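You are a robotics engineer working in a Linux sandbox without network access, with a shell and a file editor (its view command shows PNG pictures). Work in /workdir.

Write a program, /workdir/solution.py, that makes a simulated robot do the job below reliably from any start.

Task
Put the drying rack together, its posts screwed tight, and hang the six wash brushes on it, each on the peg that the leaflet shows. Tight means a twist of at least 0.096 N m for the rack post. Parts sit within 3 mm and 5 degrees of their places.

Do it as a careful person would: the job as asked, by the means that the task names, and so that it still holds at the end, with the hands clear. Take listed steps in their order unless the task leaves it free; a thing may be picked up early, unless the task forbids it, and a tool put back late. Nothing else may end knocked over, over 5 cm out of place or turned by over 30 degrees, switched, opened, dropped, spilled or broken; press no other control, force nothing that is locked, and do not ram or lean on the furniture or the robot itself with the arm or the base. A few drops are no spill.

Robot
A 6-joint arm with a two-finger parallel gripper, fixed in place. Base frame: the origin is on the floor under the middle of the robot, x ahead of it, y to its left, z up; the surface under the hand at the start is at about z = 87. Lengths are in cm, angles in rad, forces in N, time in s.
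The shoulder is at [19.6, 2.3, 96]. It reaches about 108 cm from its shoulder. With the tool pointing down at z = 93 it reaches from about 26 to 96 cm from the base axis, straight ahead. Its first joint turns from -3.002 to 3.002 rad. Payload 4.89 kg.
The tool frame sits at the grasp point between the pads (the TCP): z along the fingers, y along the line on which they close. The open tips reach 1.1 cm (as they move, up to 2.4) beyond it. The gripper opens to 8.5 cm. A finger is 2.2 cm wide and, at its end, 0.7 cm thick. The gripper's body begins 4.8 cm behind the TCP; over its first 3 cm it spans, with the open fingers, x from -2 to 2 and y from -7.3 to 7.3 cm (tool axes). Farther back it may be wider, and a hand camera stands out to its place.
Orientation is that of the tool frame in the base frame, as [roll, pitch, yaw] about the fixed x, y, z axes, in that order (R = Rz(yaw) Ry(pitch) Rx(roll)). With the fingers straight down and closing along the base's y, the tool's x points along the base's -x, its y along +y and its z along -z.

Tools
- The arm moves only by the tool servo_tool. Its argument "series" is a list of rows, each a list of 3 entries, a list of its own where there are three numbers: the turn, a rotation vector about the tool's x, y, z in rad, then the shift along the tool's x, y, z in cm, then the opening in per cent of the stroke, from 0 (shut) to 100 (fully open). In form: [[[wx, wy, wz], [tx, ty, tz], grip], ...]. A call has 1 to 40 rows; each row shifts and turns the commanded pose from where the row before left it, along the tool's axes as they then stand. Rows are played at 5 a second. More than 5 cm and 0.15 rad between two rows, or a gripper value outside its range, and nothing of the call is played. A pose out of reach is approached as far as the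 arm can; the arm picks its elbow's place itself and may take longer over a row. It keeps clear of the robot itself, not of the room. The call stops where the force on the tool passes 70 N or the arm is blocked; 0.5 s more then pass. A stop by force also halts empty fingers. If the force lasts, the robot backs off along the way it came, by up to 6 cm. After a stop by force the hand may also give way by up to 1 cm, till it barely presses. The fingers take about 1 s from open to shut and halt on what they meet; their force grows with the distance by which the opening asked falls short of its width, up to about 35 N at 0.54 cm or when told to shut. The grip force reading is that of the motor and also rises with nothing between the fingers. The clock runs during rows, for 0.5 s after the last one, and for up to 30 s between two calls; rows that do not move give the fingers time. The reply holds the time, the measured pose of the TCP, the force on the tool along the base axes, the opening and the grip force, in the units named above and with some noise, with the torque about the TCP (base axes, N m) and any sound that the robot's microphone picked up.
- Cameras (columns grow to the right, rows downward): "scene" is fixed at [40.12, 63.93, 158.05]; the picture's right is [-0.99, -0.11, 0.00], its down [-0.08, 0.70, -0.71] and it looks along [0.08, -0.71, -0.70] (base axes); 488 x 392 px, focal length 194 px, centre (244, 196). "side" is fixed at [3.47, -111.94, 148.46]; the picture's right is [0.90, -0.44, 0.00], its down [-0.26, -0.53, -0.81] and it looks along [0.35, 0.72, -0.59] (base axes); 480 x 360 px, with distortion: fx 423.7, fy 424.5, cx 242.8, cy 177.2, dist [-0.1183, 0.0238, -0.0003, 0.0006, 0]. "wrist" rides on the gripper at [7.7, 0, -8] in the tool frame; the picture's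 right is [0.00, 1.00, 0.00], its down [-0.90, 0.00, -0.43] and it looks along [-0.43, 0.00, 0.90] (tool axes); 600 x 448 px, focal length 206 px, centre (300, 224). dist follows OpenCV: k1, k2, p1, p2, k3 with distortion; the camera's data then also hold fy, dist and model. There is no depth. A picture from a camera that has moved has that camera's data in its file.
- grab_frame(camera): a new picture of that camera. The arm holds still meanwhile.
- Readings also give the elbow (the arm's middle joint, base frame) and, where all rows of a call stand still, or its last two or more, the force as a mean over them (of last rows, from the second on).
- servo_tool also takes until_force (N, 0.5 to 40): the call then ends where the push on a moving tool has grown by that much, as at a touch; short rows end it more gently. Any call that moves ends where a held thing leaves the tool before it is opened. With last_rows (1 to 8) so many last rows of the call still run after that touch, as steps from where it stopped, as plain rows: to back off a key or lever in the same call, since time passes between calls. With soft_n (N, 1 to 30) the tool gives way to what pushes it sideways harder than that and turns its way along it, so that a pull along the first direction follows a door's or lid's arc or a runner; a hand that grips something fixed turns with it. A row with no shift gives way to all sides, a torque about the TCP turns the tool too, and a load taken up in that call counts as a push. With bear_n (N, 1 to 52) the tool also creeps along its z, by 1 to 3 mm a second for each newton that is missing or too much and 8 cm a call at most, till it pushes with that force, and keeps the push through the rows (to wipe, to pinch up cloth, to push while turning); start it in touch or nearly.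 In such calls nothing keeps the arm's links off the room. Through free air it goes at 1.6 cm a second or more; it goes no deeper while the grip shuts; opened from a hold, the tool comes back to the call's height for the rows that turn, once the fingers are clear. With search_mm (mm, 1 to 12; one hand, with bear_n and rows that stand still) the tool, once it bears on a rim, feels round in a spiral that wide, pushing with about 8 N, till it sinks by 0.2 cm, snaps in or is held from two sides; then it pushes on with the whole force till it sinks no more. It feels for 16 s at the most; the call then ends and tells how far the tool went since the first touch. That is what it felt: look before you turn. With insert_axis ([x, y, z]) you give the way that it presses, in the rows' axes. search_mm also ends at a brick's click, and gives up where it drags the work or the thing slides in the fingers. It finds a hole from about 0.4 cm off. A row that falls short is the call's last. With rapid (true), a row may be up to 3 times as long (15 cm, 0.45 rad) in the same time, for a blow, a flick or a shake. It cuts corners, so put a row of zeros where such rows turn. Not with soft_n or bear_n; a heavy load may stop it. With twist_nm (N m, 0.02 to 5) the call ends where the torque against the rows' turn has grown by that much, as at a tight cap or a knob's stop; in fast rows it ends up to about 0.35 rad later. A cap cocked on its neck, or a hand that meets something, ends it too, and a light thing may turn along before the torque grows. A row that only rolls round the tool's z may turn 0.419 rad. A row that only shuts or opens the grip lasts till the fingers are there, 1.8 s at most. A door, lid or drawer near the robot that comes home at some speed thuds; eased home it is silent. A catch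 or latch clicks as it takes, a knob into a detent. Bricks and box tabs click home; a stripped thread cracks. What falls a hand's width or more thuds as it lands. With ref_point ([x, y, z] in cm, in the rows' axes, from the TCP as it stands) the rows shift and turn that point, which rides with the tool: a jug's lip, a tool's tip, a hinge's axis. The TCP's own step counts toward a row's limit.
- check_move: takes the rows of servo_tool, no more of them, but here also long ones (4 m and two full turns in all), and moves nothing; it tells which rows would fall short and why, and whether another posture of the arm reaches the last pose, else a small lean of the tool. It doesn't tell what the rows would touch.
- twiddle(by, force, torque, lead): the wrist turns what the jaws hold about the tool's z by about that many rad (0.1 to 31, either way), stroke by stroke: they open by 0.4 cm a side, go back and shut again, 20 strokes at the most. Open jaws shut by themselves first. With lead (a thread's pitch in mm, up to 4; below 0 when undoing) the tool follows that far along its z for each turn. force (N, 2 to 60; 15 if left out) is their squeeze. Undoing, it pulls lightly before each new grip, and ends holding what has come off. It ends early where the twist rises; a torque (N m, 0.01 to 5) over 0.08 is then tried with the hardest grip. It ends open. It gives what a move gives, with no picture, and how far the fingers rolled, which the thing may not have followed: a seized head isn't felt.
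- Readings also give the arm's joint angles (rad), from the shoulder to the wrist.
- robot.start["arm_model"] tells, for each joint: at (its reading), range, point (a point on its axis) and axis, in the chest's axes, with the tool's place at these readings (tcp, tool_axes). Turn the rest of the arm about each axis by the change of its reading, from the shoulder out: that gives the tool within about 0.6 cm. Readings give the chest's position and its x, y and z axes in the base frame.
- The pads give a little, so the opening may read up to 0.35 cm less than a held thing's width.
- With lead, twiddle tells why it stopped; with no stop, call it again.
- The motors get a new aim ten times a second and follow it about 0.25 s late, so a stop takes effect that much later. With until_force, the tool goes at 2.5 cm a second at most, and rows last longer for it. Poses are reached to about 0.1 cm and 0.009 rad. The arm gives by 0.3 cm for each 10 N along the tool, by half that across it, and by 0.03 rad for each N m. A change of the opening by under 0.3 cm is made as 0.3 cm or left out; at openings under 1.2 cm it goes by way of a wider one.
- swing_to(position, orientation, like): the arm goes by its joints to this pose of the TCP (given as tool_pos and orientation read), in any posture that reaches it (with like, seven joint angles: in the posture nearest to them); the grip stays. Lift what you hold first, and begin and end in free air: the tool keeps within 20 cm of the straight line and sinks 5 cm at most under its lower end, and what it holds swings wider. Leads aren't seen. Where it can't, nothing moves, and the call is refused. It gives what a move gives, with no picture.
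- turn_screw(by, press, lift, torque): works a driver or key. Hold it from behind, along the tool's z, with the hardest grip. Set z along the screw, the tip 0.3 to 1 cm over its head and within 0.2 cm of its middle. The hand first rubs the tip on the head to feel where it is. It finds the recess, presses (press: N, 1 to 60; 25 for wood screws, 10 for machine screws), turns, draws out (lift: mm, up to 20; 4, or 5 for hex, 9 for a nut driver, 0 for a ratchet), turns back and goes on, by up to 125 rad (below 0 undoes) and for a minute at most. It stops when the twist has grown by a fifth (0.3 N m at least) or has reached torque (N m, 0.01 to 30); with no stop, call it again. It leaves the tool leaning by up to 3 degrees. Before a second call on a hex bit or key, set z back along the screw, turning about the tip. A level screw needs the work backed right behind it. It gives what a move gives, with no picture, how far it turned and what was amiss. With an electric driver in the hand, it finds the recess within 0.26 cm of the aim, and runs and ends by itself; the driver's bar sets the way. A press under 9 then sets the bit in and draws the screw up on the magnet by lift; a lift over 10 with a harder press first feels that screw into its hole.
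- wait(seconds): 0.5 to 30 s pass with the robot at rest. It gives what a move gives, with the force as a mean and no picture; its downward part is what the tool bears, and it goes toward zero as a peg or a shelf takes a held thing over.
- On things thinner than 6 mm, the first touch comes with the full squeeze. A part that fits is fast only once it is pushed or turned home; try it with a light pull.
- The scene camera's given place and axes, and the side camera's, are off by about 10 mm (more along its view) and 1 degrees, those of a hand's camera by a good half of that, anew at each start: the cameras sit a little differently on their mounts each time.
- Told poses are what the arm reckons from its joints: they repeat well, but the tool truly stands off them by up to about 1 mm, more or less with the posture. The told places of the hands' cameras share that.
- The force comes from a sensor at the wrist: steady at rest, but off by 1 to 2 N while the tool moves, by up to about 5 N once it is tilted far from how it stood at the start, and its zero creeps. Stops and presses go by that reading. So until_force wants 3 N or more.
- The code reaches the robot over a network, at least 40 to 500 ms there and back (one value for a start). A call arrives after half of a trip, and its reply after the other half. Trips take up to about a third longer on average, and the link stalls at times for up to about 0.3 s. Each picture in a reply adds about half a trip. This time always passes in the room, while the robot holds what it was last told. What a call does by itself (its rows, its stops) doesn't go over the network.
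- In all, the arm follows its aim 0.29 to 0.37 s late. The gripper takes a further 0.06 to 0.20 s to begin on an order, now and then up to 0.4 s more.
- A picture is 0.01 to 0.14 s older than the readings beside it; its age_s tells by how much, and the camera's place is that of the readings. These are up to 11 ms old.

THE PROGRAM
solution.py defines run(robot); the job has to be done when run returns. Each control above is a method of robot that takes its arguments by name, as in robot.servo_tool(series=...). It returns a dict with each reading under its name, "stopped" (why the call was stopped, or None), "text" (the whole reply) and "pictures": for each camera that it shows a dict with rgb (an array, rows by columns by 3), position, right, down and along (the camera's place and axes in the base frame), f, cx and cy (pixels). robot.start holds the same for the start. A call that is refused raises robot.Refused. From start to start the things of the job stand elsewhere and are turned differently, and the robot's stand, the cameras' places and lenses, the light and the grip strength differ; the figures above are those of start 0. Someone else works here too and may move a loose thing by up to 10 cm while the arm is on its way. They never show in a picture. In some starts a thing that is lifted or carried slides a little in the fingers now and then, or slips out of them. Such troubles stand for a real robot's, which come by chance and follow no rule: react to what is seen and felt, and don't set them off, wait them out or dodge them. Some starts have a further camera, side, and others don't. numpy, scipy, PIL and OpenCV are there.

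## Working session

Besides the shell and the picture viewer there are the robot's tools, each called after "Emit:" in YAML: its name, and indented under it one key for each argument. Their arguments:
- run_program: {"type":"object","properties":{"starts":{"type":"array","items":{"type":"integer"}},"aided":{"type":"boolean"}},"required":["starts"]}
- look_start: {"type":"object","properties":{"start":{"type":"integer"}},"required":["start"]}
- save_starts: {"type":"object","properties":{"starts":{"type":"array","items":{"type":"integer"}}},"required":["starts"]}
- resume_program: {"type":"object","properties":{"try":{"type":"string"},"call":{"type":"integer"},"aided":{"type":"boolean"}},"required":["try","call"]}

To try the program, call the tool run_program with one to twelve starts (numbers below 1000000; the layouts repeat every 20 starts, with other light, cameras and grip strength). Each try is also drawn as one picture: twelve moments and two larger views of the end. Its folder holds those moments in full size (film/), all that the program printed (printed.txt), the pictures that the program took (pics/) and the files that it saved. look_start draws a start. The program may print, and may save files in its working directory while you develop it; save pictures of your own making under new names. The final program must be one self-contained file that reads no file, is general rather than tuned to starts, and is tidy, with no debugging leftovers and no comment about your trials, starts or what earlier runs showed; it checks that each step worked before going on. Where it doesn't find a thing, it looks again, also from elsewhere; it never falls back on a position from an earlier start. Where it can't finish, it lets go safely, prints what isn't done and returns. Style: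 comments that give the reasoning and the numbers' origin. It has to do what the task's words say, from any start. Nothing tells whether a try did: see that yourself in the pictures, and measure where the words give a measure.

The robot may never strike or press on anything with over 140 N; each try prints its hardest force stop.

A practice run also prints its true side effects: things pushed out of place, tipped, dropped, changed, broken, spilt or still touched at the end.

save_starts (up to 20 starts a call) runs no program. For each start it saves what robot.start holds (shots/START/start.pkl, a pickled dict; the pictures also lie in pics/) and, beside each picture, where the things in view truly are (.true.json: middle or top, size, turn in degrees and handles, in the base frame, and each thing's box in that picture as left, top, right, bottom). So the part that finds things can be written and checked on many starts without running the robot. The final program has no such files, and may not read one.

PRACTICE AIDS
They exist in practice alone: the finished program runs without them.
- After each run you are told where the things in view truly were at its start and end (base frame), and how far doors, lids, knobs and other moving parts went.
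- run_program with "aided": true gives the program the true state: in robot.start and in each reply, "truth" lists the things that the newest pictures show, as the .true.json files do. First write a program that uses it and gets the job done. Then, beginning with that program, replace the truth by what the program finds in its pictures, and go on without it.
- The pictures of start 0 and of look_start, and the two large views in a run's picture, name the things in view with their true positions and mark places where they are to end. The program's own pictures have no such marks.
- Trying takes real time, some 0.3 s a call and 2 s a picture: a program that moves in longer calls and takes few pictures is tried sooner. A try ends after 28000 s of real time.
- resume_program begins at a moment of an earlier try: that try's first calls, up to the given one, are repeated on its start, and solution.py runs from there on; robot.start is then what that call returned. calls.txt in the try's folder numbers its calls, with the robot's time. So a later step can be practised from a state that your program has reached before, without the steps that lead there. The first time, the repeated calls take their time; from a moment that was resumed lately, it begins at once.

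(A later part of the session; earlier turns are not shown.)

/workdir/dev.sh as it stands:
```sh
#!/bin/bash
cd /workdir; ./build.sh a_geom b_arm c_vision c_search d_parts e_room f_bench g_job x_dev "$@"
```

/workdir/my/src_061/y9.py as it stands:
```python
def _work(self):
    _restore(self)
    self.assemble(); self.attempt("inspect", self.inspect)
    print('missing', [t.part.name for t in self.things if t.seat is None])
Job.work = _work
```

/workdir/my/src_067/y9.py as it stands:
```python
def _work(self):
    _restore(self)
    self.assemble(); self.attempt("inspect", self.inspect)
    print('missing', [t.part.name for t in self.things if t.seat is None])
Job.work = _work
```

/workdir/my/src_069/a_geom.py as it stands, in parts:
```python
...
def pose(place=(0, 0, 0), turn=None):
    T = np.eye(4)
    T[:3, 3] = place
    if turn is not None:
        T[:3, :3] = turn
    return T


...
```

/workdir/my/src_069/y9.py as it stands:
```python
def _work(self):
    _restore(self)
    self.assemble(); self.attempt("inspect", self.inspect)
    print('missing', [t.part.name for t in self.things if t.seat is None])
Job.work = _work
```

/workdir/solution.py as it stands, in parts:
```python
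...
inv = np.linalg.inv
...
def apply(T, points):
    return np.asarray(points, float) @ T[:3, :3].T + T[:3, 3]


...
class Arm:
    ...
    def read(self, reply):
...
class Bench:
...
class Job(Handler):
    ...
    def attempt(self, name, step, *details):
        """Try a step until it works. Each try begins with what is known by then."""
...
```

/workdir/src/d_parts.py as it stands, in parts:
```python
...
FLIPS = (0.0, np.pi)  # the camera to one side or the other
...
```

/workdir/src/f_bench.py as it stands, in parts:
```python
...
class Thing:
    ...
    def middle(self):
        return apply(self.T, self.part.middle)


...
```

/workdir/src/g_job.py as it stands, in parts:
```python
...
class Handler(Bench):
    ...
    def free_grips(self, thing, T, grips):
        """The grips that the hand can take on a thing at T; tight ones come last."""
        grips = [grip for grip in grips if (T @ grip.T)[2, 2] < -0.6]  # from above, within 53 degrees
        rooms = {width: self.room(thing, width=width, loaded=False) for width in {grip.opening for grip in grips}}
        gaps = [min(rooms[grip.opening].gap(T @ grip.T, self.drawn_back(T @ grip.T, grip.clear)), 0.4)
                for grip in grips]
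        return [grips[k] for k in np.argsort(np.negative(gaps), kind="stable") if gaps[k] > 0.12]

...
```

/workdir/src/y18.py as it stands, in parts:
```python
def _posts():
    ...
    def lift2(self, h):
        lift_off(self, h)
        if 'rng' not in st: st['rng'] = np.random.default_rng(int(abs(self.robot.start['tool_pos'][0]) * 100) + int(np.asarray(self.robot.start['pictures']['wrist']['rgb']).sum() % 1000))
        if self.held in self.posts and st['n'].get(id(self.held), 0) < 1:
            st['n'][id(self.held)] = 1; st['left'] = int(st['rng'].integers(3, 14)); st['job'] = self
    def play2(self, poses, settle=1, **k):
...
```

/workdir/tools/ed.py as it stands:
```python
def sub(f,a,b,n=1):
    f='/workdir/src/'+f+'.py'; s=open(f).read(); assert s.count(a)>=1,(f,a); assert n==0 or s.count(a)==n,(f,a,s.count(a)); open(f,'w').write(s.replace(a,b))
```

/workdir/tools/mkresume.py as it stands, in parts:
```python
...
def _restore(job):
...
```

Emit:
resume_program:
  try: "070_start444"
  call: 79

```text
start 444: the program ran to its end; ended at 770 s after 228 calls; force stops 0; side effects: br post1 is still touched; picture: runs/071_start444/film.png
truly, at the start (base frame, cm): drying rack base middle [47.4, -58.2, 88.6], turned -85.0 degrees; drip dish middle [37.1, -51.6, 87.8], turned -91.0 degrees; drip dish middle [36.5, -64.7, 87.8], turned -98.0 degrees; peg rail middle [26.8, -62.0, 87.8], turned -97.0 degrees; red wash brush middle [33.2, -29.7, 88.5], turned -80.0 degrees; yellow wash brush middle [31.3, -17.6, 88.5], turned -80.0 degrees; green wash brush middle [34.9, -37.7, 88.5], turned -80.0 degrees; blue wash brush middle [32.4, -21.5, 88.5], turned -80.0 degrees; white wash brush middle [34.6, -33.6, 88.5], turned -80.0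 degrees; black wash brush middle [33.5, -25.5, 88.5], turned -80.0 degrees; rack post middle [50.1, -23.7, 97.6], turned -106.0 degrees; rack post middle [48.4, -29.9, 97.6], turned -106.0 degrees; brush rest middle [34.0, -27.5, 87.6], turned -80.0 degrees; post holder middle [49.3, -26.8, 88.1], turned -106.0 degrees; lid middle [62.0, -24.0, 103.7], turned -180.0 degrees; glass storage jar middle [62.0, -24.0, 95.2], turned -180.0 degrees
truly, at the end (base frame, cm): drying rack base middle [47.4, -58.2, 88.6], turned -85.0 degrees; drip dish middle [45.2, -52.6, 89.1], turned -85.0 degrees; drip dish middle [46.2, -64.2, 89.1], turned -85.0 degrees; peg rail middle [26.8, -62.0, 87.8], turned -97.0 degrees; red wash brush middle [33.2, -29.7, 88.5], turned -80.0 degrees; yellow wash brush middle [31.3, -17.6, 88.5], turned -80.0 degrees; green wash brush middle [34.9, -37.7, 88.5], turned -80.0 degrees; blue wash brush middle [32.4, -21.5, 88.5], turned -80.0 degrees; white wash brush middle [34.6, -33.6, 88.5], turned -80.0 degrees; black wash brush middle [33.5, -25.5, 88.5], turned -80.0 degrees; rack post middle [50.1, -23.7, 97.6], turned -106.0 degrees; rack post middle [48.4, -55.2, 90.0], turned 5.0 degrees; drying rack leaflet middle [66.4, -57.1, 100.3], turned -92.0 degrees; dropper middle [40.0, -78.0, 87.7], turned -160.0 degrees; art cupboard drawer middle [42.7, -50.0, 73.9], slid to 0.0 (shut 0.0, open 44.5); post holder middle [49.3, -26.8, 88.1], turned -106.0 degrees
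truly, parts that move: art cupboard drawer slides from 0 (shut) to 445 (open) mm: 0 at the start, 0 to 0 on the way, 0 at the end
                                                                                                                                                                                                                                                                                                                                                                                                                                                                                                                                                                                                                                                                                                                                                                                                                                                                                                                                                                                                                                                                                                                                                                                                                                                                                                                                                                                                                                                                                                                                                                                                                                                                                                                                                                                                                                                                                                                           
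#22 find the desk: the arm did not get through: it fell 0.7 cm short
#44 find the desk: the arm did not get through: it fell 0.7 cm short
#68 find the desk: the base's top is not felt where it is seen
#92 find the desk: the base's top is not felt where it is seen
#114 find the desk: the arm did not get through: it fell 0.6 cm short
#136 find the desk: only 0 views of the base agree
#159 find the desk: the arm did not get through: it fell 0.6 cm short
#183 find the desk: the base's top is not felt where it is seen
#205 find the desk: only 0 views of the base agree
#228 find the desk: the arm did not get through: it fell 0.7 cm short
cpu 129
```

```bash
cd /workdir && cat tools/log.py; grep -ln "log.pkl\|restore" src/y*.py; sed -n 1,16p src/y14.py
```

```text
from dev import *
L=load('a_geom','b_arm','c_vision','c_search','d_parts','e_room','f_bench','g_job'); globals().update(L)
class Fake:
    def __init__(s,start): s.start=start
def open_log(run,start=None):
    import re
    run=glob.glob('/workdir/runs/%s*'%run)[0]
    G=pickle.load(open(run+'/log.pkl','rb'))
    n=int(re.search(r'start(\d+)',run).group(1))%20
    job=Job(Fake(pickle.load(open('/workdir/shots/%d/start.pkl'%n,'rb'))))
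    job.lens=Lens(G[0]['told']); job.G=G
    if int(run.split('/')[-1][:3])<=18:
        D=shift(z=-.05)
        for g in G:
            g['desk']=D@g['desk']; st=[]
            for k,(T,lost,seat) in enumerate(g['state']):
                if T is not None and seat is None and k!=g['held']: T=D@T
                if seat is not None: seat=shift(z=-.05 if k>=6 else .05)@seat
                st.append((T,lost,seat))
            g['state']=st
    return job
def view_of(job,n):
    g=job.G[n]
    v=View(dict(rgb=cv2.imdecode(g['jpg'],1),f=g['f'],cx=g['centre'][0]+.5,cy=g['centre'][1]+.5),g['hand'],g['width'],job.lens); v.n=n; v.truth=g['truth']
    return v
def restore(job,n):
    g=job.G[n]
    job.lens.mount=g['mount']; job.lens.doubt_px=g['doubt_px']; job.desk=g['desk']; job.fixtures=list(g['fixtures'])
    for t,(T,lost,seat) in zip(job.things,g['state']): t.T,t.lost,t.seat=T,lost,seat
    job.held=job.things[g['held']] if g['held'] is not None else None; job.hold=g['hold']
    if g['grip']:
        job.grip=Grip((0,0,0),1,1); vars(job.grip).update(g['grip'])
    job.arm.T=g['hand'].copy(); job.arm.aim=g['hand'].copy(); job.arm.width=g['width']
    return view_of(job,n)
def show(job,v,things,**k):
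    return draw(L,v.behind([]),[],**k) if not things else _show(job,v,things,**k)
def _show(job,view,things,k=3,pad=20,label=None,gamma=1,crop=True):
    im=cv2.resize(np.clip(255*(view.rgb[:,:,::-1]/255)**gamma,0,255).astype(np.uint8),None,fx=k,fy=k,interpolation=cv2.INTER_CUBIC); allp=[]
    for th in things:
        th,T=th if isinstance(th,tuple) else (th,th.T)
        v=view.behind(job.blocks(th,*[o for o in job.things if o.lost]))
        t=Trace(th.part.edges,T,v,3)
        if not t.count: continue
        o,s=t.nearest(0.7); allp.append(t.uv)
        for p,oo,ss in zip(t.uv,o,s):
            cv2.circle(im,tuple(np.rint(((p+0.5)*k-0.5)*8).astype(int)),7,(0,255,0) if abs(oo)<0.6 and ss>0.3 else (255,0,255),-1,cv2.LINE_AA,3)
    if crop and allp:
        p=np.vstack(allp); a=np.maximum(p.min(0)-pad,0).astype(int)*k; b=(p.max(0)+pad).astype(int)*k
        im=im[a[1]:b[1],a[0]:b[0]].copy()
    cv2.putText(im,label or 'v%d'%view.n,(5,18),0,.55,(0,255,255),2)
    return im
src/y10.py
src/y11.py
src/y12.py
src/y13.py
src/y14.py
src/y15.py
src/y16.py
src/y9.py
def _multi(seeds, which, span, steps):
    """drop the same thing several times, before it is finally placed"""
    rng = np.random.default_rng(seeds[0]); st = dict(left=None, n={})
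    lift, play = Handler.lift, Arm.play
    def lift2(self, h):
        lift(self, h)
        if self.held in which(self) and not self.grip.rough and st['n'].get(id(self.held), 0) < seeds[1]:
            st['n'][id(self.held)] = st['n'].get(id(self.held), 0) + 1; st['left'] = int(rng.integers(*span)); st['job'] = self
    def play2(self, poses, settle=1, **k):
        if st['left'] is not None and not k:
            if len(poses) > st['left']:
                n = st['left']; st['left'] = None; rows = []; job = st['job']
                for i, T in enumerate(poses[:n + 3]):
                    s = step_between(self.aim, T); self.aim = T
                    rows.append([s[3:].tolist(), s[:3].tolist(), self.opening if i < n else 100 * (job.grip.width + .5) / STROKE])
                for f in range(0, len(rows), 40): self.read(self.robot.servo_tool(series=rows[f:f + 40]))
```

```bash
cd /workdir && grep -n "log.pkl\|restore\|pickle" src/y1[0-6].py src/y9.py | head; sed -n 16,40p src/y14.py; grep -n "#79 \|#81 \|#83 \|#85 " runs/070_start444/printed.txt
```

```text
src/y10.py:28:    _restore(self)
src/y11.py:2:    _restore(self); a = self.arm
src/y12.py:2:    _restore(self)
src/y13.py:2:    _restore(self)
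src/y14.py:29:        _restore(self)
src/y15.py:16:    _restore(self); rng = np.random.default_rng(seed)
src/y15.py:26:    _restore(self); rng = np.random.default_rng(seed)
src/y16.py:14:    _restore(self); _plan.extend(plan)
src/y9.py:2:    _restore(self)
                for f in range(0, len(rows), 40): self.read(self.robot.servo_tool(series=rows[f:f + 40]))
                self.emptied = True
                raise Trouble('TEST DROP row %d at %s' % (n, apply(inv(job.desk) @ self.T @ inv(job.hold), job.held.part.middle).round(1)))
            st['left'] -= len(poses)
        elif k: st['left'] = None
        return play(self, poses, settle, **k)
    Handler.lift, Arm.play = lift2, play2
    find = Bench.find
    def find2(self, thing):
        find(self, thing); D = inv(self.desk) @ thing.T
        NOTES.append('  found %s %s x%s z%s' % (thing.part.name, apply(inv(self.desk), thing.middle).round(1), D[:3, 0].round(2), D[:3, 2].round(2)))
    Bench.find = find2
    def work(self):
        _restore(self)
        for step in steps(self):
            if not self.attempt(*step):
                self.attempt("let go", self.empty_hand); break
    Job.work = work
211:    #79 view 25
213:    #81 view 26
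218:    #83 view 27
220:    #85 view 28
```

```bash
cd /workdir && cut -c1-220 src/z_res.py | head -14; cat src/z_arg.py | cut -c1-200; grep -ln "z_res" tools/* | head
```

```text
def _un(v):
    return np.array(v['a']) if isinstance(v, dict) else [_un(x) for x in v] if isinstance(v, list) else v
_S = {k: _un(v) for k, v in {'told': {'a': [[0.000155, -0.902889, -0.429875, 7.75954], [0.999998, -0.000815, 0.002074, 0.083103], [-0.002223, -0.429874, 0.902886, -8.006175], [0.0, 0.0, 0.0, 1.0]]}, 'mount': {'a': [[0.00
def _restore(job):
    job.lens = Lens(_S['told']); job.lens.mount = _S['mount']; job.lens.doubt_px = _S['doubt_px']
    job.desk = _S['desk']; job.fixtures = [tuple(b) for b in _S['fixtures']]
    for t, (T, lost, seat) in zip(job.things, _S['first']):
        if t in job.brushes: job.settle(t, T)
        t.T = T
    for twins in (job.dishes, job.posts): twins.sort(key=lambda t: t.middle @ job.desk[:3, 0])
    for t, (T, lost, seat) in zip(job.things, _S['state']):
        t.T, t.lost, t.seat = T, lost, seat; t.tight = t in job.posts and seat is not None
Job.work = lambda self: _slides(self, [(2.0, True), (2.0, False)])
tools/mkresume.py
```

```bash
cd /workdir && cat tools/mkresume.py
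```

```text
"""mkresume.py RUN CALL body.py : writes src/z_res.py, which restores the job's state as of that call"""
import sys,glob,pickle,base64
run=glob.glob('/workdir/runs/%s*'%sys.argv[1])[0]; call=int(sys.argv[2])
G=pickle.load(open(run+'/log.pkl','rb'))
after=[g for g in G if g['call']>call]; g=after[0] if after else G[-1]
first=[h for h in G if all(s[0] is not None for s in h['state'])][0]
keep={k:g[k] for k in ('told','mount','doubt_px','desk','fixtures','state')}; keep['first']=first['state']
keep={k:pickle.loads(pickle.dumps(v)) for k,v in keep.items()}
def plain(v):
    import numpy as np
    if isinstance(v,np.ndarray): return {'a':v.round(6).tolist()}
    if isinstance(v,(list,tuple)): return [plain(x) for x in v]
    if isinstance(v,np.bool_): return bool(v)
    return v
open('/workdir/src/z_res.py','w').write('''

def _un(v):
    return np.array(v['a']) if isinstance(v, dict) else [_un(x) for x in v] if isinstance(v, list) else v
_S = {k: _un(v) for k, v in %r.items()}
def _restore(job):
    job.lens = Lens(_S['told']); job.lens.mount = _S['mount']; job.lens.doubt_px = _S['doubt_px']
    job.desk = _S['desk']; job.fixtures = [tuple(b) for b in _S['fixtures']]
    for t, (T, lost, seat) in zip(job.things, _S['first']):
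        if t in job.brushes: job.settle(t, T)
        t.T = T
    for twins in (job.dishes, job.posts): twins.sort(key=lambda t: t.middle @ job.desk[:3, 0])
    for t, (T, lost, seat) in zip(job.things, _S['state']):
        t.T, t.lost, t.seat = T, lost, seat; t.tight = t in job.posts and seat is not None
'''%{k:plain(v) for k,v in keep.items()})
```

```bash
cd /workdir && python3 tools/mkresume.py 070_start444 78 && cat > src/y19.py <<'P'
def _posts():
    find = Bench.find
    def find2(self, thing):
        find(self, thing); D = inv(self.desk) @ thing.T
        NOTES.append('  found %s %s z%s' % (thing.part.name, apply(inv(self.desk), thing.middle).round(1), D[:3, 2].round(2)))
    Bench.find = find2
    def work(self):
        _restore(self)
        for step in [("right post", self.put_post, 1), ("left post", self.put_post, 0)]:
            if not self.attempt(*step):
                self.attempt("let go", self.empty_hand); break
        NOTES.append('posts %s' % [(p.seat is not None, p.tight) for p in self.posts])
    Job.work = work
_posts()
P
./dev.sh z_res y19; python3 -c "import ast;ast.parse(open('solution.py').read())"
```

```text
(no output)
```

Emit:
resume_program:
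  try: "070_start444"
  call: 78

```text
start 444: the program ran to its end; ended at 1042 s after 206 calls; force stops 0; side effects: none; picture: runs/072_start444/film.png
truly, at the start (base frame, cm): drying rack base middle [47.4, -58.2, 88.6], turned -85.0 degrees; drip dish middle [37.1, -51.6, 87.8], turned -91.0 degrees; drip dish middle [36.5, -64.7, 87.8], turned -98.0 degrees; peg rail middle [26.8, -62.0, 87.8], turned -97.0 degrees; red wash brush middle [33.2, -29.7, 88.5], turned -80.0 degrees; yellow wash brush middle [31.3, -17.6, 88.5], turned -80.0 degrees; green wash brush middle [34.9, -37.7, 88.5], turned -80.0 degrees; blue wash brush middle [32.4, -21.5, 88.5], turned -80.0 degrees; white wash brush middle [34.6, -33.6, 88.5], turned -80.0 degrees; black wash brush middle [33.5, -25.5, 88.5], turned -80.0 degrees; rack post middle [50.1, -23.7, 97.6], turned -106.0 degrees; rack post middle [48.4, -29.9, 97.6], turned -106.0 degrees; brush rest middle [34.0, -27.5, 87.6], turned -80.0 degrees; post holder middle [49.3, -26.8, 88.1], turned -106.0 degrees; lid middle [62.0, -24.0, 103.7], turned -180.0 degrees; glass storage jar middle [62.0, -24.0, 95.2], turned -180.0 degrees
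truly, at the end (base frame, cm): drying rack base middle [47.4, -58.3, 88.6], turned -86.0 degrees; drip dish middle [45.3, -52.6, 89.1], turned -86.0 degrees; drip dish middle [46.2, -64.2, 89.1], turned -86.0 degrees; peg rail middle [26.8, -62.0, 87.8], turned -97.0 degrees; red wash brush middle [33.2, -29.7, 88.5], turned -80.0 degrees; yellow wash brush middle [31.3, -17.6, 88.5], turned -80.0 degrees; green wash brush middle [34.9, -37.7, 88.5], turned -80.0 degrees; blue wash brush middle [32.4, -21.5, 88.5], turned -80.0 degrees; white wash brush middle [34.6, -33.6, 88.5], turned -80.0 degrees; black wash brush middle [33.5, -25.5, 88.5], turned -80.0 degrees; rack post middle [49.3, -50.5, 98.4], turned -12.0 degrees; rack post middle [50.5, -65.6, 98.4], turned -126.0 degrees; drying rack leaflet middle [66.4, -57.1, 100.3], turned -92.0 degrees; lid middle [62.0, -24.0, 103.7], turned -180.0 degrees; post holder middle [49.3, -26.8, 88.1], turned -106.0 degrees; brush rest middle [34.0, -27.5, 87.6], turned -80.0 degrees
truly, parts that move: art cupboard drawer slides from 0 (shut) to 445 (open) mm: 0 at the start, 0 to 0 on the way, 0 at the end
                                                                                                                                                                                                                                                                                                                                                                                                                                                                                                                                                                                                                                                                                                                                                                                                                                                                                                                                                                                                                                                                                                                                                                                                                                                                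                                                                                                                                                   
  found post [-1.6  1.3  3.1] z[1. 0. 0.]
#17 right post: the fingers can't get at the post as it lay
  found post [-1.7  1.3  3. ] z[ 1.   -0.    0.02]
#30 right post: the fingers can't get at the post as it lay
  found post [-3.9  1.3  3. ] z[ 1.   -0.    0.01]
#43 right post: the fingers can't get at the post as it lay
  found post [-3.8  1.2  3.1] z[ 1.    0.01 -0.  ]
#56 right post: the fingers can't get at the post as it lay
  found post [-4.9  1.2  3.1] z[ 1.  0. -0.]
#69 right post: the fingers can't get at the post as it lay
  found post [-4.8  1.3  3.1] z[1. 0. 0.]
#82 right post: the fingers can't get at the post as it lay
  found post [-6.1  1.2  3.1] z[1. 0. 0.]
#102 right post: the post has to be taken another way
  found post [ -4.9 -13.    0.9] z[ 1. -0. -0.]
#112 right post: the post is not where it was
  found post [ -4.9 -13.    0.9] z[ 1. -0. -0.]
#141 right post: the post stands on its stud, and has to be taken from above
  found post [ 7.7  2.5 11.7] z[-0. -0.  1.]
#171 left post: it slipped out of the fingers
  found post [-15.6   3.4   9.4] z[0. 0. 1.]
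posts [(True, True), (True, True)]
cpu 186
```

```bash
cd /workdir && grep -n "servo" runs/072_start444/printed.txt | sed -n 9,70p | cut -c1-170; grep -n -B6 "is not where it was" runs/072_start444/printed.txt | head -20 | cut -c1-200
```

```text
234:    #15 servo t261 20 {'until_force': 4.0} [47.93, -56.59, 93.39] F [0.6, -0.4, 0.3] w 1.37 stopped in row 8: the force on the tool changed by as much as was aske 
235:    #16 servo t267 27  [51.19, -56.21, 93.3] F [0.1, -0.6, 0.1] w 1.37  
236:    #17 servo t269 6  [51.2, -56.22, 96.27] F [0.0, -0.5, -0.4] w 1.37  
238:    #18 servo t276 26  [47.38, -55.91, 112.92] F [0.1, -0.5, -0.6] w 1.37  
240:    #20 servo t280 15  [49.07, -55.41, 112.9] F [0.3, -0.5, -0.2] w 1.37  
244:    #22 servo t285 15  [48.57, -56.12, 104.74] F [0.4, -0.7, -0.1] w 1.37  
246:    #24 servo t289 15  [48.91, -56.6, 104.7] F [0.6, -0.3, 0.3] w 1.37  
300:    #26 servo t300 2  [48.9, -56.6, 104.71] F [0.6, 0.0, 0.2] w 1.37  
301:    #27 servo t302 5  [48.5, -56.49, 94.92] F [0.5, -0.6, -0.4] w 1.37  
302:    #28 servo t305 20 {'until_force': 4.0} [48.52, -56.51, 92.98] F [0.4, -0.9, 0.2] w 1.37 stopped in row 9: the force on the tool changed by as much as was aske 
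303:    #29 servo t314 39  [48.06, -51.43, 92.94] F [0.4, -1.9, 4.9] w 1.43  
304:    #30 servo t316 6  [48.06, -51.37, 95.79] F [0.2, -1.0, -0.8] w 1.37  
306:    #31 servo t320 13  [47.4, -55.98, 112.94] F [0.4, -0.5, -0.7] w 1.37  
308:    #33 servo t324 15  [49.1, -55.4, 112.92] F [-0.5, 0.2, -0.5] w 1.37  
313:    #35 servo t332 15  [48.39, -53.24, 104.71] F [0.6, -0.6, 0.7] w 1.37  
315:    #37 servo t336 15  [48.68, -53.76, 104.69] F [1.0, -0.8, -0.1] w 1.37  
373:    #39 servo t348 2  [48.68, -53.77, 104.7] F [0.8, -0.9, 0.0] w 1.37  
374:    #40 servo t352 13  [47.72, -54.31, 94.9] F [0.4, 0.0, -0.2] w 1.37  
375:    #41 servo t354 20 {'until_force': 4.0} [47.7, -54.34, 93.4] F [0.1, -0.5, 0.8] w 1.37 stopped in row 8: the force on the tool changed by as much as was aske 
376:    #42 servo t360 27  [51.01, -54.04, 93.25] F [-0.8, -0.4, -0.6] w 1.37  
377:    #43 servo t362 6  [51.02, -54.02, 96.28] F [0.6, -0.2, -0.3] w 1.37  
379:    #44 servo t368 26  [47.19, -53.76, 112.92] F [-0.2, -0.4, -0.4] w 1.37  
381:    #46 servo t373 15  [48.85, -53.17, 112.92] F [0.2, -0.2, 0.1] w 1.37  
385:    #48 servo t378 15  [48.41, -53.87, 104.64] F [0.4, -0.6, -0.6] w 1.37  
387:    #50 servo t382 15  [48.69, -54.39, 104.56] F [0.4, 0.0, -0.2] w 1.37  
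441:    #52 servo t393 2  [48.69, -54.39, 104.57] F [0.5, 0.2, 0.0] w 1.37  
442:    #53 servo t395 5  [48.27, -54.25, 95.05] F [0.1, -0.1, 0.0] w 1.37  
443:    #54 servo t398 20 {'until_force': 4.0} [48.34, -54.28, 92.98] F [0.0, -0.8, 1.2] w 1.4 stopped in row 9: the force on the tool changed by as much as was aske 
444:    #55 servo t404 25  [48.01, -51.28, 92.95] F [0.7, -1.5, 3.1] w 1.4  
445:    #56 servo t406 6  [48.02, -51.24, 95.8] F [-0.1, 0.3, 0.2] w 1.37  
447:    #57 servo t410 13  [47.27, -53.73, 112.97] F [-0.3, -0.5, -0.4] w 1.37  
449:    #59 servo t414 15  [48.94, -53.17, 113.0] F [0.0, -0.9, -0.3] w 1.37  
453:    #61 servo t419 15  [48.35, -52.88, 104.81] F [0.0, -0.7, -0.3] w 1.37  
455:    #63 servo t423 15  [48.66, -53.35, 104.77] F [0.1, -0.1, 0.1] w 1.37  
509:    #65 servo t434 2  [48.65, -53.36, 104.77] F [0.2, 0.2, 0.4] w 1.37  
510:    #66 servo t438 13  [47.57, -53.33, 95.07] F [-0.5, 0.0, 0.1] w 1.37  
511:    #67 servo t440 20 {'until_force': 4.0} [47.57, -53.33, 93.41] F [0.7, 0.0, 0.3] w 1.37 stopped in row 8: the force on the tool changed by as much as was aske 
512:    #68 servo t446 27  [50.85, -53.03, 93.24] F [0.3, -0.6, -0.3] w 1.37  
513:    #69 servo t449 6  [50.85, -53.03, 96.23] F [0.0, -0.2, -0.5] w 1.37  
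515:    #70 servo t455 26  [47.12, -52.59, 112.99] F [0.4, -0.8, -0.3] w 1.37  
517:    #72 servo t459 15  [48.79, -52.07, 112.93] F [0.0, -0.1, -0.1] w 1.37  
521:    #74 servo t464 15  [48.33, -52.87, 104.83] F [0.2, -0.6, -0.4] w 1.37  
523:    #76 servo t468 15  [48.62, -53.41, 104.81] F [0.4, -0.3, 0.4] w 1.37  
577:    #78 servo t480 2  [48.61, -53.42, 104.81] F [0.2, -0.4, 0.3] w 1.37  
578:    #79 servo t482 5  [48.31, -53.26, 95.01] F [0.4, -0.2, 0.0] w 1.37  
579:    #80 servo t485 20 {'until_force': 4.0} [48.26, -53.3, 93.01] F [-0.4, -0.1, 0.4] w 1.37 stopped in row 9: the force on the tool changed by as much as was aske 
580:    #81 servo t491 25  [47.99, -50.32, 92.96] F [-0.3, -1.7, 2.8] w 1.4  
581:    #82 servo t493 6  [47.96, -50.25, 95.88] F [0.2, 0.2, -0.1] w 1.37  
583:    #83 servo t496 13  [47.21, -52.89, 112.91] F [0.1, 0.1, -0.6] w 1.37  
585:    #85 servo t501 15  [48.86, -52.17, 112.85] F [-0.5, -0.5, 0.2] w 1.37  
589:    #87 servo t506 15  [48.23, -51.58, 104.68] F [0.2, -0.5, -0.8] w 1.37  
591:    #89 servo t510 15  [48.52, -52.05, 104.6] F [0.1, -0.5, 0.0] w 1.37  
645:    #91 servo t521 2  [48.51, -52.06, 104.6] F [0.2, -0.2, 0.3] w 2.97  
646:    #92 servo t524 6  [47.35, -42.02, 96.36] F [0.9, -1.0, 0.6] w 2.97  
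649:    #94 servo t526 2  [47.3, -42.41, 95.46] F [0.8, -0.3, 0.3] w 2.97  
650:    #95 servo t528 9 {'until_force': 6.0} [47.52, -44.27, 91.96] F [0.9, -0.4, 0.7] w 2.97  
651:    #96 servo t530 2  [47.51, -44.26, 91.97] F [0.4, -0.8, 0.6] w 1.96  
652:    #97 servo t532 8  [47.56, -44.32, 96.43] F [0.8, -0.4, -0.9] w 1.96  
664:    #99 servo t536 6  [33.34, -46.65, 92.93] F [0.8, -0.4, -0.4] w 1.96  
665:    #100 servo t539 17 {'until_force': 4.0} [33.41, -46.75, 89.97] F [1.7, -0.5, 0.4] w 1.96 stopped in row 13: the force on the tool changed by as much as was ask 
666:    #101 servo t541 2  [33.41, -46.76, 89.98] F [1.5, -0.4, 0.0] w 2.97  
667:    #102 servo t543 6  [33.2, -44.32, 94.39] F [0.0, -0.8, 0.0] w 2.97  
733-      fit blue brush v[32, 33] s0.69 l0.92 n211 step [ 0.015 -0.093 -0.    -0.     0.    -0.014] mid [ 32.423 -21.41   88.579]
734-      fit white brush v[32, 33] s0.67 l0.95 n215 step [-0.075 -0.073  0.    -0.    -0.    -0.009] mid [ 34.614 -33.567  88.579]
735-      fit black brush v[32, 33] s0.62 l0.91 n163 step [-0.001 -0.057 -0.     0.     0.    -0.004] mid [ 33.521 -25.489  88.579]
736-    #111 servo t578 8  [34.44, -59.52, 94.41] F [-0.6, 1.1, 0.1] w 2.97  
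737-    #112 view 36
738-      fit post v[36] s0.42 l0.89 n269 step [ 0.     0.011 -0.144 -0.002 -0.    -0.   ] mid [ 34.046 -54.258  87.889]
739:right post: the post is not where it was
--
1282-#69 right post: the fingers can't get at the post as it lay
1283-  found post [-4.8  1.3  3.1] z[1. 0. 0.]
1284-#82 right post: the fingers can't get at the post as it lay
1285-  found post [-6.1  1.2  3.1] z[1. 0. 0.]
1286-#102 right post: the post has to be taken another way
1287-  found post [ -4.9 -13.    0.9] z[ 1. -0. -0.]
1288:#112 right post: the post is not where it was
```

```bash
cd /workdir/tools && cat > /tmp/e3.py <<'P'
from ed import sub
sub('g_job', '''        drags = [(way, 0.0, length + 1) for length in (2, 4, 6, 8) for way in np.cross(side, [Z, -Z])
                 if thing.dragged and self.free_grips(thing, pose(length * way) @ thing.T, part.grips)]
        drags += [(away, back, 1.8 + 2 * back) for back in (0.7, 0.0)]
        thing.dragged = not thing.dragged
        for (away, back, length), flip in itertools.product(drags, FLIPS):
''', '''        drags = [(way, back) for back in (2, 4, 6) for way in np.cross(side, [Z, -Z])
                 if thing.dragged and self.free_grips(thing, pose(back * way) @ thing.T, part.grips)]
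        thing.dragged = not thing.dragged
        for (away, back), flip in itertools.product(drags + [(away, 0.7), (away, 0.0)], FLIPS):
''')
sub('g_job', '''            drag = pose(length * away)
''', '''            drag = pose((1.8 + 2 * back) * away)
''')
sub('g_job', '''        """Draw a lying thing sideways, away from what it lies against, with the finger tips resting
        on it. A post rolls under them and goes half as far, so they start as far back as they can.
        If that was tried last time, it may lie in a groove: then it is drawn out lengthways."""
''', '''        """Draw a lying thing away from what it lies against, with the finger tips resting on it:
        sideways, or, if that was just tried and it may lie in a groove, lengthways. It rolls or
        slides under the tips and goes half as far, so they start back from its middle."""
''')
P
PYTHONPATH=. python3 /tmp/e3.py; cd ..; sed -n '/def drag_clear/,/def shut_hand/p' src/g_job.py; ./dev.sh z_res y19
```

```text
    def drag_clear(self, thing):
        """Draw a lying thing away from what it lies against, with the finger tips resting on it:
        sideways, or, if that was just tried and it may lie in a groove, lengthways. It rolls or
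        slides under the tips and goes half as far, so they start back from its middle."""
        part, along = thing.part, thing.T[:3, np.argmax(thing.part.size)]
        if thing is self.base or abs(along[2]) > 0.5:
            return
        top = apply(thing.T, part.edges.place)[:, 2].max() + tip_reach(self.arm.fingers(1.4))
        room, side = self.room(thing), unit(np.cross(along, Z))
        away = max((side, -side), key=lambda way: room.distances(
            frame_points(part.blocks(pose(1.5 * way) @ thing.T)))[1:].min())
        drags = [(way, back) for back in (2, 4, 6) for way in np.cross(side, [Z, -Z])
                 if thing.dragged and self.free_grips(thing, pose(back * way) @ thing.T, part.grips)]
        thing.dragged = not thing.dragged
        for (away, back), flip in itertools.product(drags + [(away, 0.7), (away, 0.0)], FLIPS):
            at = pose(np.r_[thing.middle[:2], top] - back * away) @ hand_turn(bearing(away) + flip)
            drag = pose((1.8 + 2 * back) * away)
            way = room.gap(at, drag @ at) > -0.05 and self.way_to(raised(at, 1.5))
            if way:
                self.arm.go(*way)
                self.arm.feel(raised(at, self.table + tip_reach(1.4) - top), 4.0)
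                pressed = raised(self.arm.T, -0.15)
                self.arm.play(self.arm.route([pressed, drag @ pressed], stride=0.15), settle=3)
                return self.lift(3.0)

    def shut_hand(self, thing, grip):
```

Emit:
resume_program:
  try: "070_start444"
  call: 78

```text
start 444: the program ran to its end; ended at 676 s after 135 calls; force stops 0; side effects: none; picture: runs/073_start444/film.png
truly, at the start (base frame, cm): drying rack base middle [47.4, -58.2, 88.6], turned -85.0 degrees; drip dish middle [37.1, -51.6, 87.8], turned -91.0 degrees; drip dish middle [36.5, -64.7, 87.8], turned -98.0 degrees; peg rail middle [26.8, -62.0, 87.8], turned -97.0 degrees; red wash brush middle [33.2, -29.7, 88.5], turned -80.0 degrees; yellow wash brush middle [31.3, -17.6, 88.5], turned -80.0 degrees; green wash brush middle [34.9, -37.7, 88.5], turned -80.0 degrees; blue wash brush middle [32.4, -21.5, 88.5], turned -80.0 degrees; white wash brush middle [34.6, -33.6, 88.5], turned -80.0 degrees; black wash brush middle [33.5, -25.5, 88.5], turned -80.0 degrees; rack post middle [50.1, -23.7, 97.6], turned -106.0 degrees; rack post middle [48.4, -29.9, 97.6], turned -106.0 degrees; brush rest middle [34.0, -27.5, 87.6], turned -80.0 degrees; post holder middle [49.3, -26.8, 88.1], turned -106.0 degrees; lid middle [62.0, -24.0, 103.7], turned -180.0 degrees; glass storage jar middle [62.0, -24.0, 95.2], turned -180.0 degrees
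truly, at the end (base frame, cm): drying rack base middle [47.4, -58.2, 88.6], turned -85.0 degrees; drip dish middle [45.2, -52.5, 89.1], turned -85.0 degrees; drip dish middle [46.2, -64.2, 89.1], turned -85.0 degrees; peg rail middle [26.8, -62.0, 87.8], turned -97.0 degrees; red wash brush middle [33.2, -29.7, 88.5], turned -80.0 degrees; yellow wash brush middle [31.3, -17.6, 88.5], turned -80.0 degrees; green wash brush middle [34.9, -37.7, 88.5], turned -80.0 degrees; blue wash brush middle [32.4, -21.5, 88.5], turned -80.0 degrees; white wash brush middle [34.6, -33.6, 88.5], turned -80.0 degrees; black wash brush middle [33.5, -25.5, 88.5], turned -80.0 degrees; rack post middle [50.1, -23.7, 97.6], turned -106.0 degrees; rack post middle [48.2, -52.7, 90.0], turned -175.0 degrees; drying rack leaflet middle [66.4, -57.1, 100.3], turned -92.0 degrees; art cupboard drawer middle [42.7, -50.0, 73.9], slid to 0.0 (shut 0.0, open 44.5); post holder middle [49.3, -26.8, 88.1], turned -106.0 degrees; brush rest middle [34.0, -27.5, 87.6], turned -80.0 degrees
truly, parts that move: art cupboard drawer slides from 0 (shut) to 445 (open) mm: 0 at the start, 0 to 0 on the way, 0 at the end
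                                                                                                                                                                                                                                                                                                                                                                                                                                                                                                                                                                                                                                                                                                                                                                                                                                                                                                                                                                                                                                                                                                                                                                                                                                                                                                                                                                                                                                                       
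  found post [-1.6  1.3  3.1] z[1. 0. 0.]
#13 right post: the fingers can't get at the post as it lay
  found post [-1.6  1.4  3.1] z[1.   0.02 0.01]
#27 right post: the fingers can't get at the post as it lay
  found post [-3.   1.3  3. ] z[ 1. -0.  0.]
#40 right post: the fingers can't get at the post as it lay
  found post [-3.   1.3  3.1] z[1.   0.02 0.  ]
#54 right post: the fingers can't get at the post as it lay
  found post [-3.1  1.3  3.1] z[1. 0. 0.]
#67 right post: the fingers can't get at the post as it lay
  found post [-3.1  1.3  3.1] z[1. 0. 0.]
#81 right post: the fingers can't get at the post as it lay
  found post [-4.7  1.3  3.1] z[ 1. -0.  0.]
#94 right post: the fingers can't get at the post as it lay
  found post [-4.7  1.3  3.1] z[ 1. -0.  0.]
#108 right post: the fingers can't get at the post as it lay
  found post [-5.1  1.3  3.1] z[ 1. -0.  0.]
#121 right post: the fingers can't get at the post as it lay
  found post [-5.   1.3  3. ] z[1.   0.01 0.  ]
#135 right post: the fingers can't get at the post as it lay
posts [(False, False), (False, False)]
cpu 118
```

```bash
cd /workdir && grep -n -A1 "until_force" runs/073_start444/printed.txt | grep servo | cut -c1-120; sed -n '/def tip_reach/,/^$/p' src/*.py | head -12
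```

```text
185:    #11 servo t241 20 {'until_force': 4.0} [47.92, -56.54, 93.41] F [0.6, -0.2, 0.5] w 1.37 stopped in row 8: the fo
186-    #12 servo t247 27  [51.12, -56.25, 93.24] F [-0.2, 0.0, -0.4] w 1.37  
253:    #24 servo t284 20 {'until_force': 4.0} [49.1, -60.54, 92.97] F [0.1, -0.8, 0.9] w 1.4 stopped in row 9: the forc
254-    #25 servo t293 40  [48.45, -54.85, 92.95] F [0.0, -2.0, 3.1] w 1.4  
322:    #38 servo t335 20 {'until_force': 4.0} [47.73, -55.18, 93.39] F [0.1, 0.1, 0.2] w 1.37 stopped in row 8: the for
323-    #39 servo t342 27  [50.94, -54.86, 93.23] F [0.4, -0.2, -0.6] w 1.37  
390:    #51 servo t378 20 {'until_force': 4.0} [48.9, -59.06, 92.96] F [0.3, -0.6, 0.4] w 1.37 stopped in row 10: the fo
391-    #52 servo t387 40  [48.34, -53.4, 92.96] F [-1.5, -1.8, 2.8] w 1.4  
459:    #65 servo t430 20 {'until_force': 4.0} [47.73, -55.05, 93.39] F [0.6, -0.2, 0.0] w 1.37 stopped in row 8: the fo
460-    #66 servo t436 27  [50.98, -54.8, 93.24] F [0.2, 0.1, -0.2] w 1.37  
527:    #78 servo t474 20 {'until_force': 4.0} [48.76, -58.98, 92.99] F [0.2, -0.1, 0.6] w 1.37 stopped in row 9: the fo
528-    #79 servo t483 40  [48.28, -53.28, 92.97] F [-1.4, -1.4, 3.2] w 1.4  
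601:    #92 servo t530 20 {'until_force': 4.0} [47.58, -53.57, 93.41] F [0.4, 0.1, 0.4] w 1.37 stopped in row 8: the for
602-    #93 servo t536 27  [50.87, -53.23, 93.24] F [-0.1, 0.1, -0.4] w 1.37  
669:    #105 servo t573 20 {'until_force': 4.0} [48.44, -55.48, 92.97] F [0.0, -0.1, 0.4] w 1.37 stopped in row 9: the f
670-    #106 servo t582 40  [47.98, -49.86, 92.95] F [-2.9, -1.7, 2.3] w 1.4  
738:    #119 servo t620 20 {'until_force': 4.0} [47.46, -53.03, 93.39] F [0.0, -0.2, 0.5] w 1.37 stopped in row 8: the f
739-    #120 servo t626 27  [50.79, -52.8, 93.21] F [-0.5, -0.4, -0.5] w 1.37  
806:    #132 servo t663 20 {'until_force': 4.0} [48.48, -55.12, 92.99] F [-0.9, -0.2, 0.1] w 1.37 stopped in row 9: the 
807-    #133 servo t672 40  [47.93, -49.41, 92.97] F [-1.4, -2.0, 2.9] w 1.4  
def tip_reach(width):
    """How far the finger tips stand beyond the TCP: they swing on 5.7 cm links."""
    return -3.25 + np.sqrt(5.65 ** 2 - min(max(width / 2 - 0.6, -0.6), 3.7) ** 2)
```

```bash
cd /workdir/tools && cat > /tmp/e4.py <<'P'
from ed import sub
sub('g_job', '''        drags = [(way, back) for back in (2, 4, 6) for way in np.cross(side, [Z, -Z])
                 if thing.dragged and self.free_grips(thing, pose(back * way) @ thing.T, part.grips)]
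        thing.dragged = not thing.dragged
        for (away, back), flip in itertools.product(drags + [(away, 0.7), (away, 0.0)], FLIPS):
''', '''        for back, flip in itertools.product((0.7, 0.0), FLIPS):
''')
sub('g_job', '''        """Draw a lying thing away from what it lies against, with the finger tips resting on it:
        sideways, or, if that was just tried and it may lie in a groove, lengthways. It rolls or
        slides under the tips and goes half as far, so they start back from its middle."""
''', '''        """Draw a lying thing sideways, away from what it lies against, with the finger tips resting
        on it. A post rolls under them and goes half as far, so they start as far back as they can."""
''')
sub('f_bench', '''        self.dragged = False  # the last drag that it was given went sideways
''', '')
P
PYTHONPATH=. python3 /tmp/e4.py; cd ..; diff my/src_069/g_job.py src/g_job.py | grep -c '^[<>]'; sed -i 's/integers(3, 14)/integers(3, 42)/' src/y18.py; ./dev.sh y18; python3 -c "import ast;ast.parse(open('solution.py').read())"; grep -n "left post\|right post" -A14 runs/072_start444/printed.txt | grep servo | tail -8 | cut -c1-120
```

```text
15
1032-    #166 servo t834 3  [50.08, -23.71, 109.42] F [-0.6, 0.2, 0.3] w 3.64  
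1033-    #167 servo t838 14 {'until_force': 6.0} [50.09, -23.71, 103.15] F [-0.7, 0.3, 0.0] w 3.64  
1034-    #168 servo t840 2  [50.09, -23.71, 103.16] F [-0.8, 0.2, 0.2] w 1.96  
1035-    #169 servo t842 8  [50.1, -23.72, 107.63] F [-0.6, 0.2, -1.7] w 1.96  
1049-    #172 servo t851 2  [49.22, -44.51, 107.67] F [-0.7, 0.2, -0.4] w 3.61  
1050-    #173 servo t854 6  [49.21, -44.45, 112.66] F [-0.5, 0.6, -1.0] w 3.61  
1051-    #174 servo t856 9  [44.52, -40.41, 112.18] F [-0.1, -0.4, -0.2] w 3.61  
1053-    #176 servo t861 15  [42.68, -36.11, 110.65] F [0.1, -0.9, -0.2] w 3.61  
```

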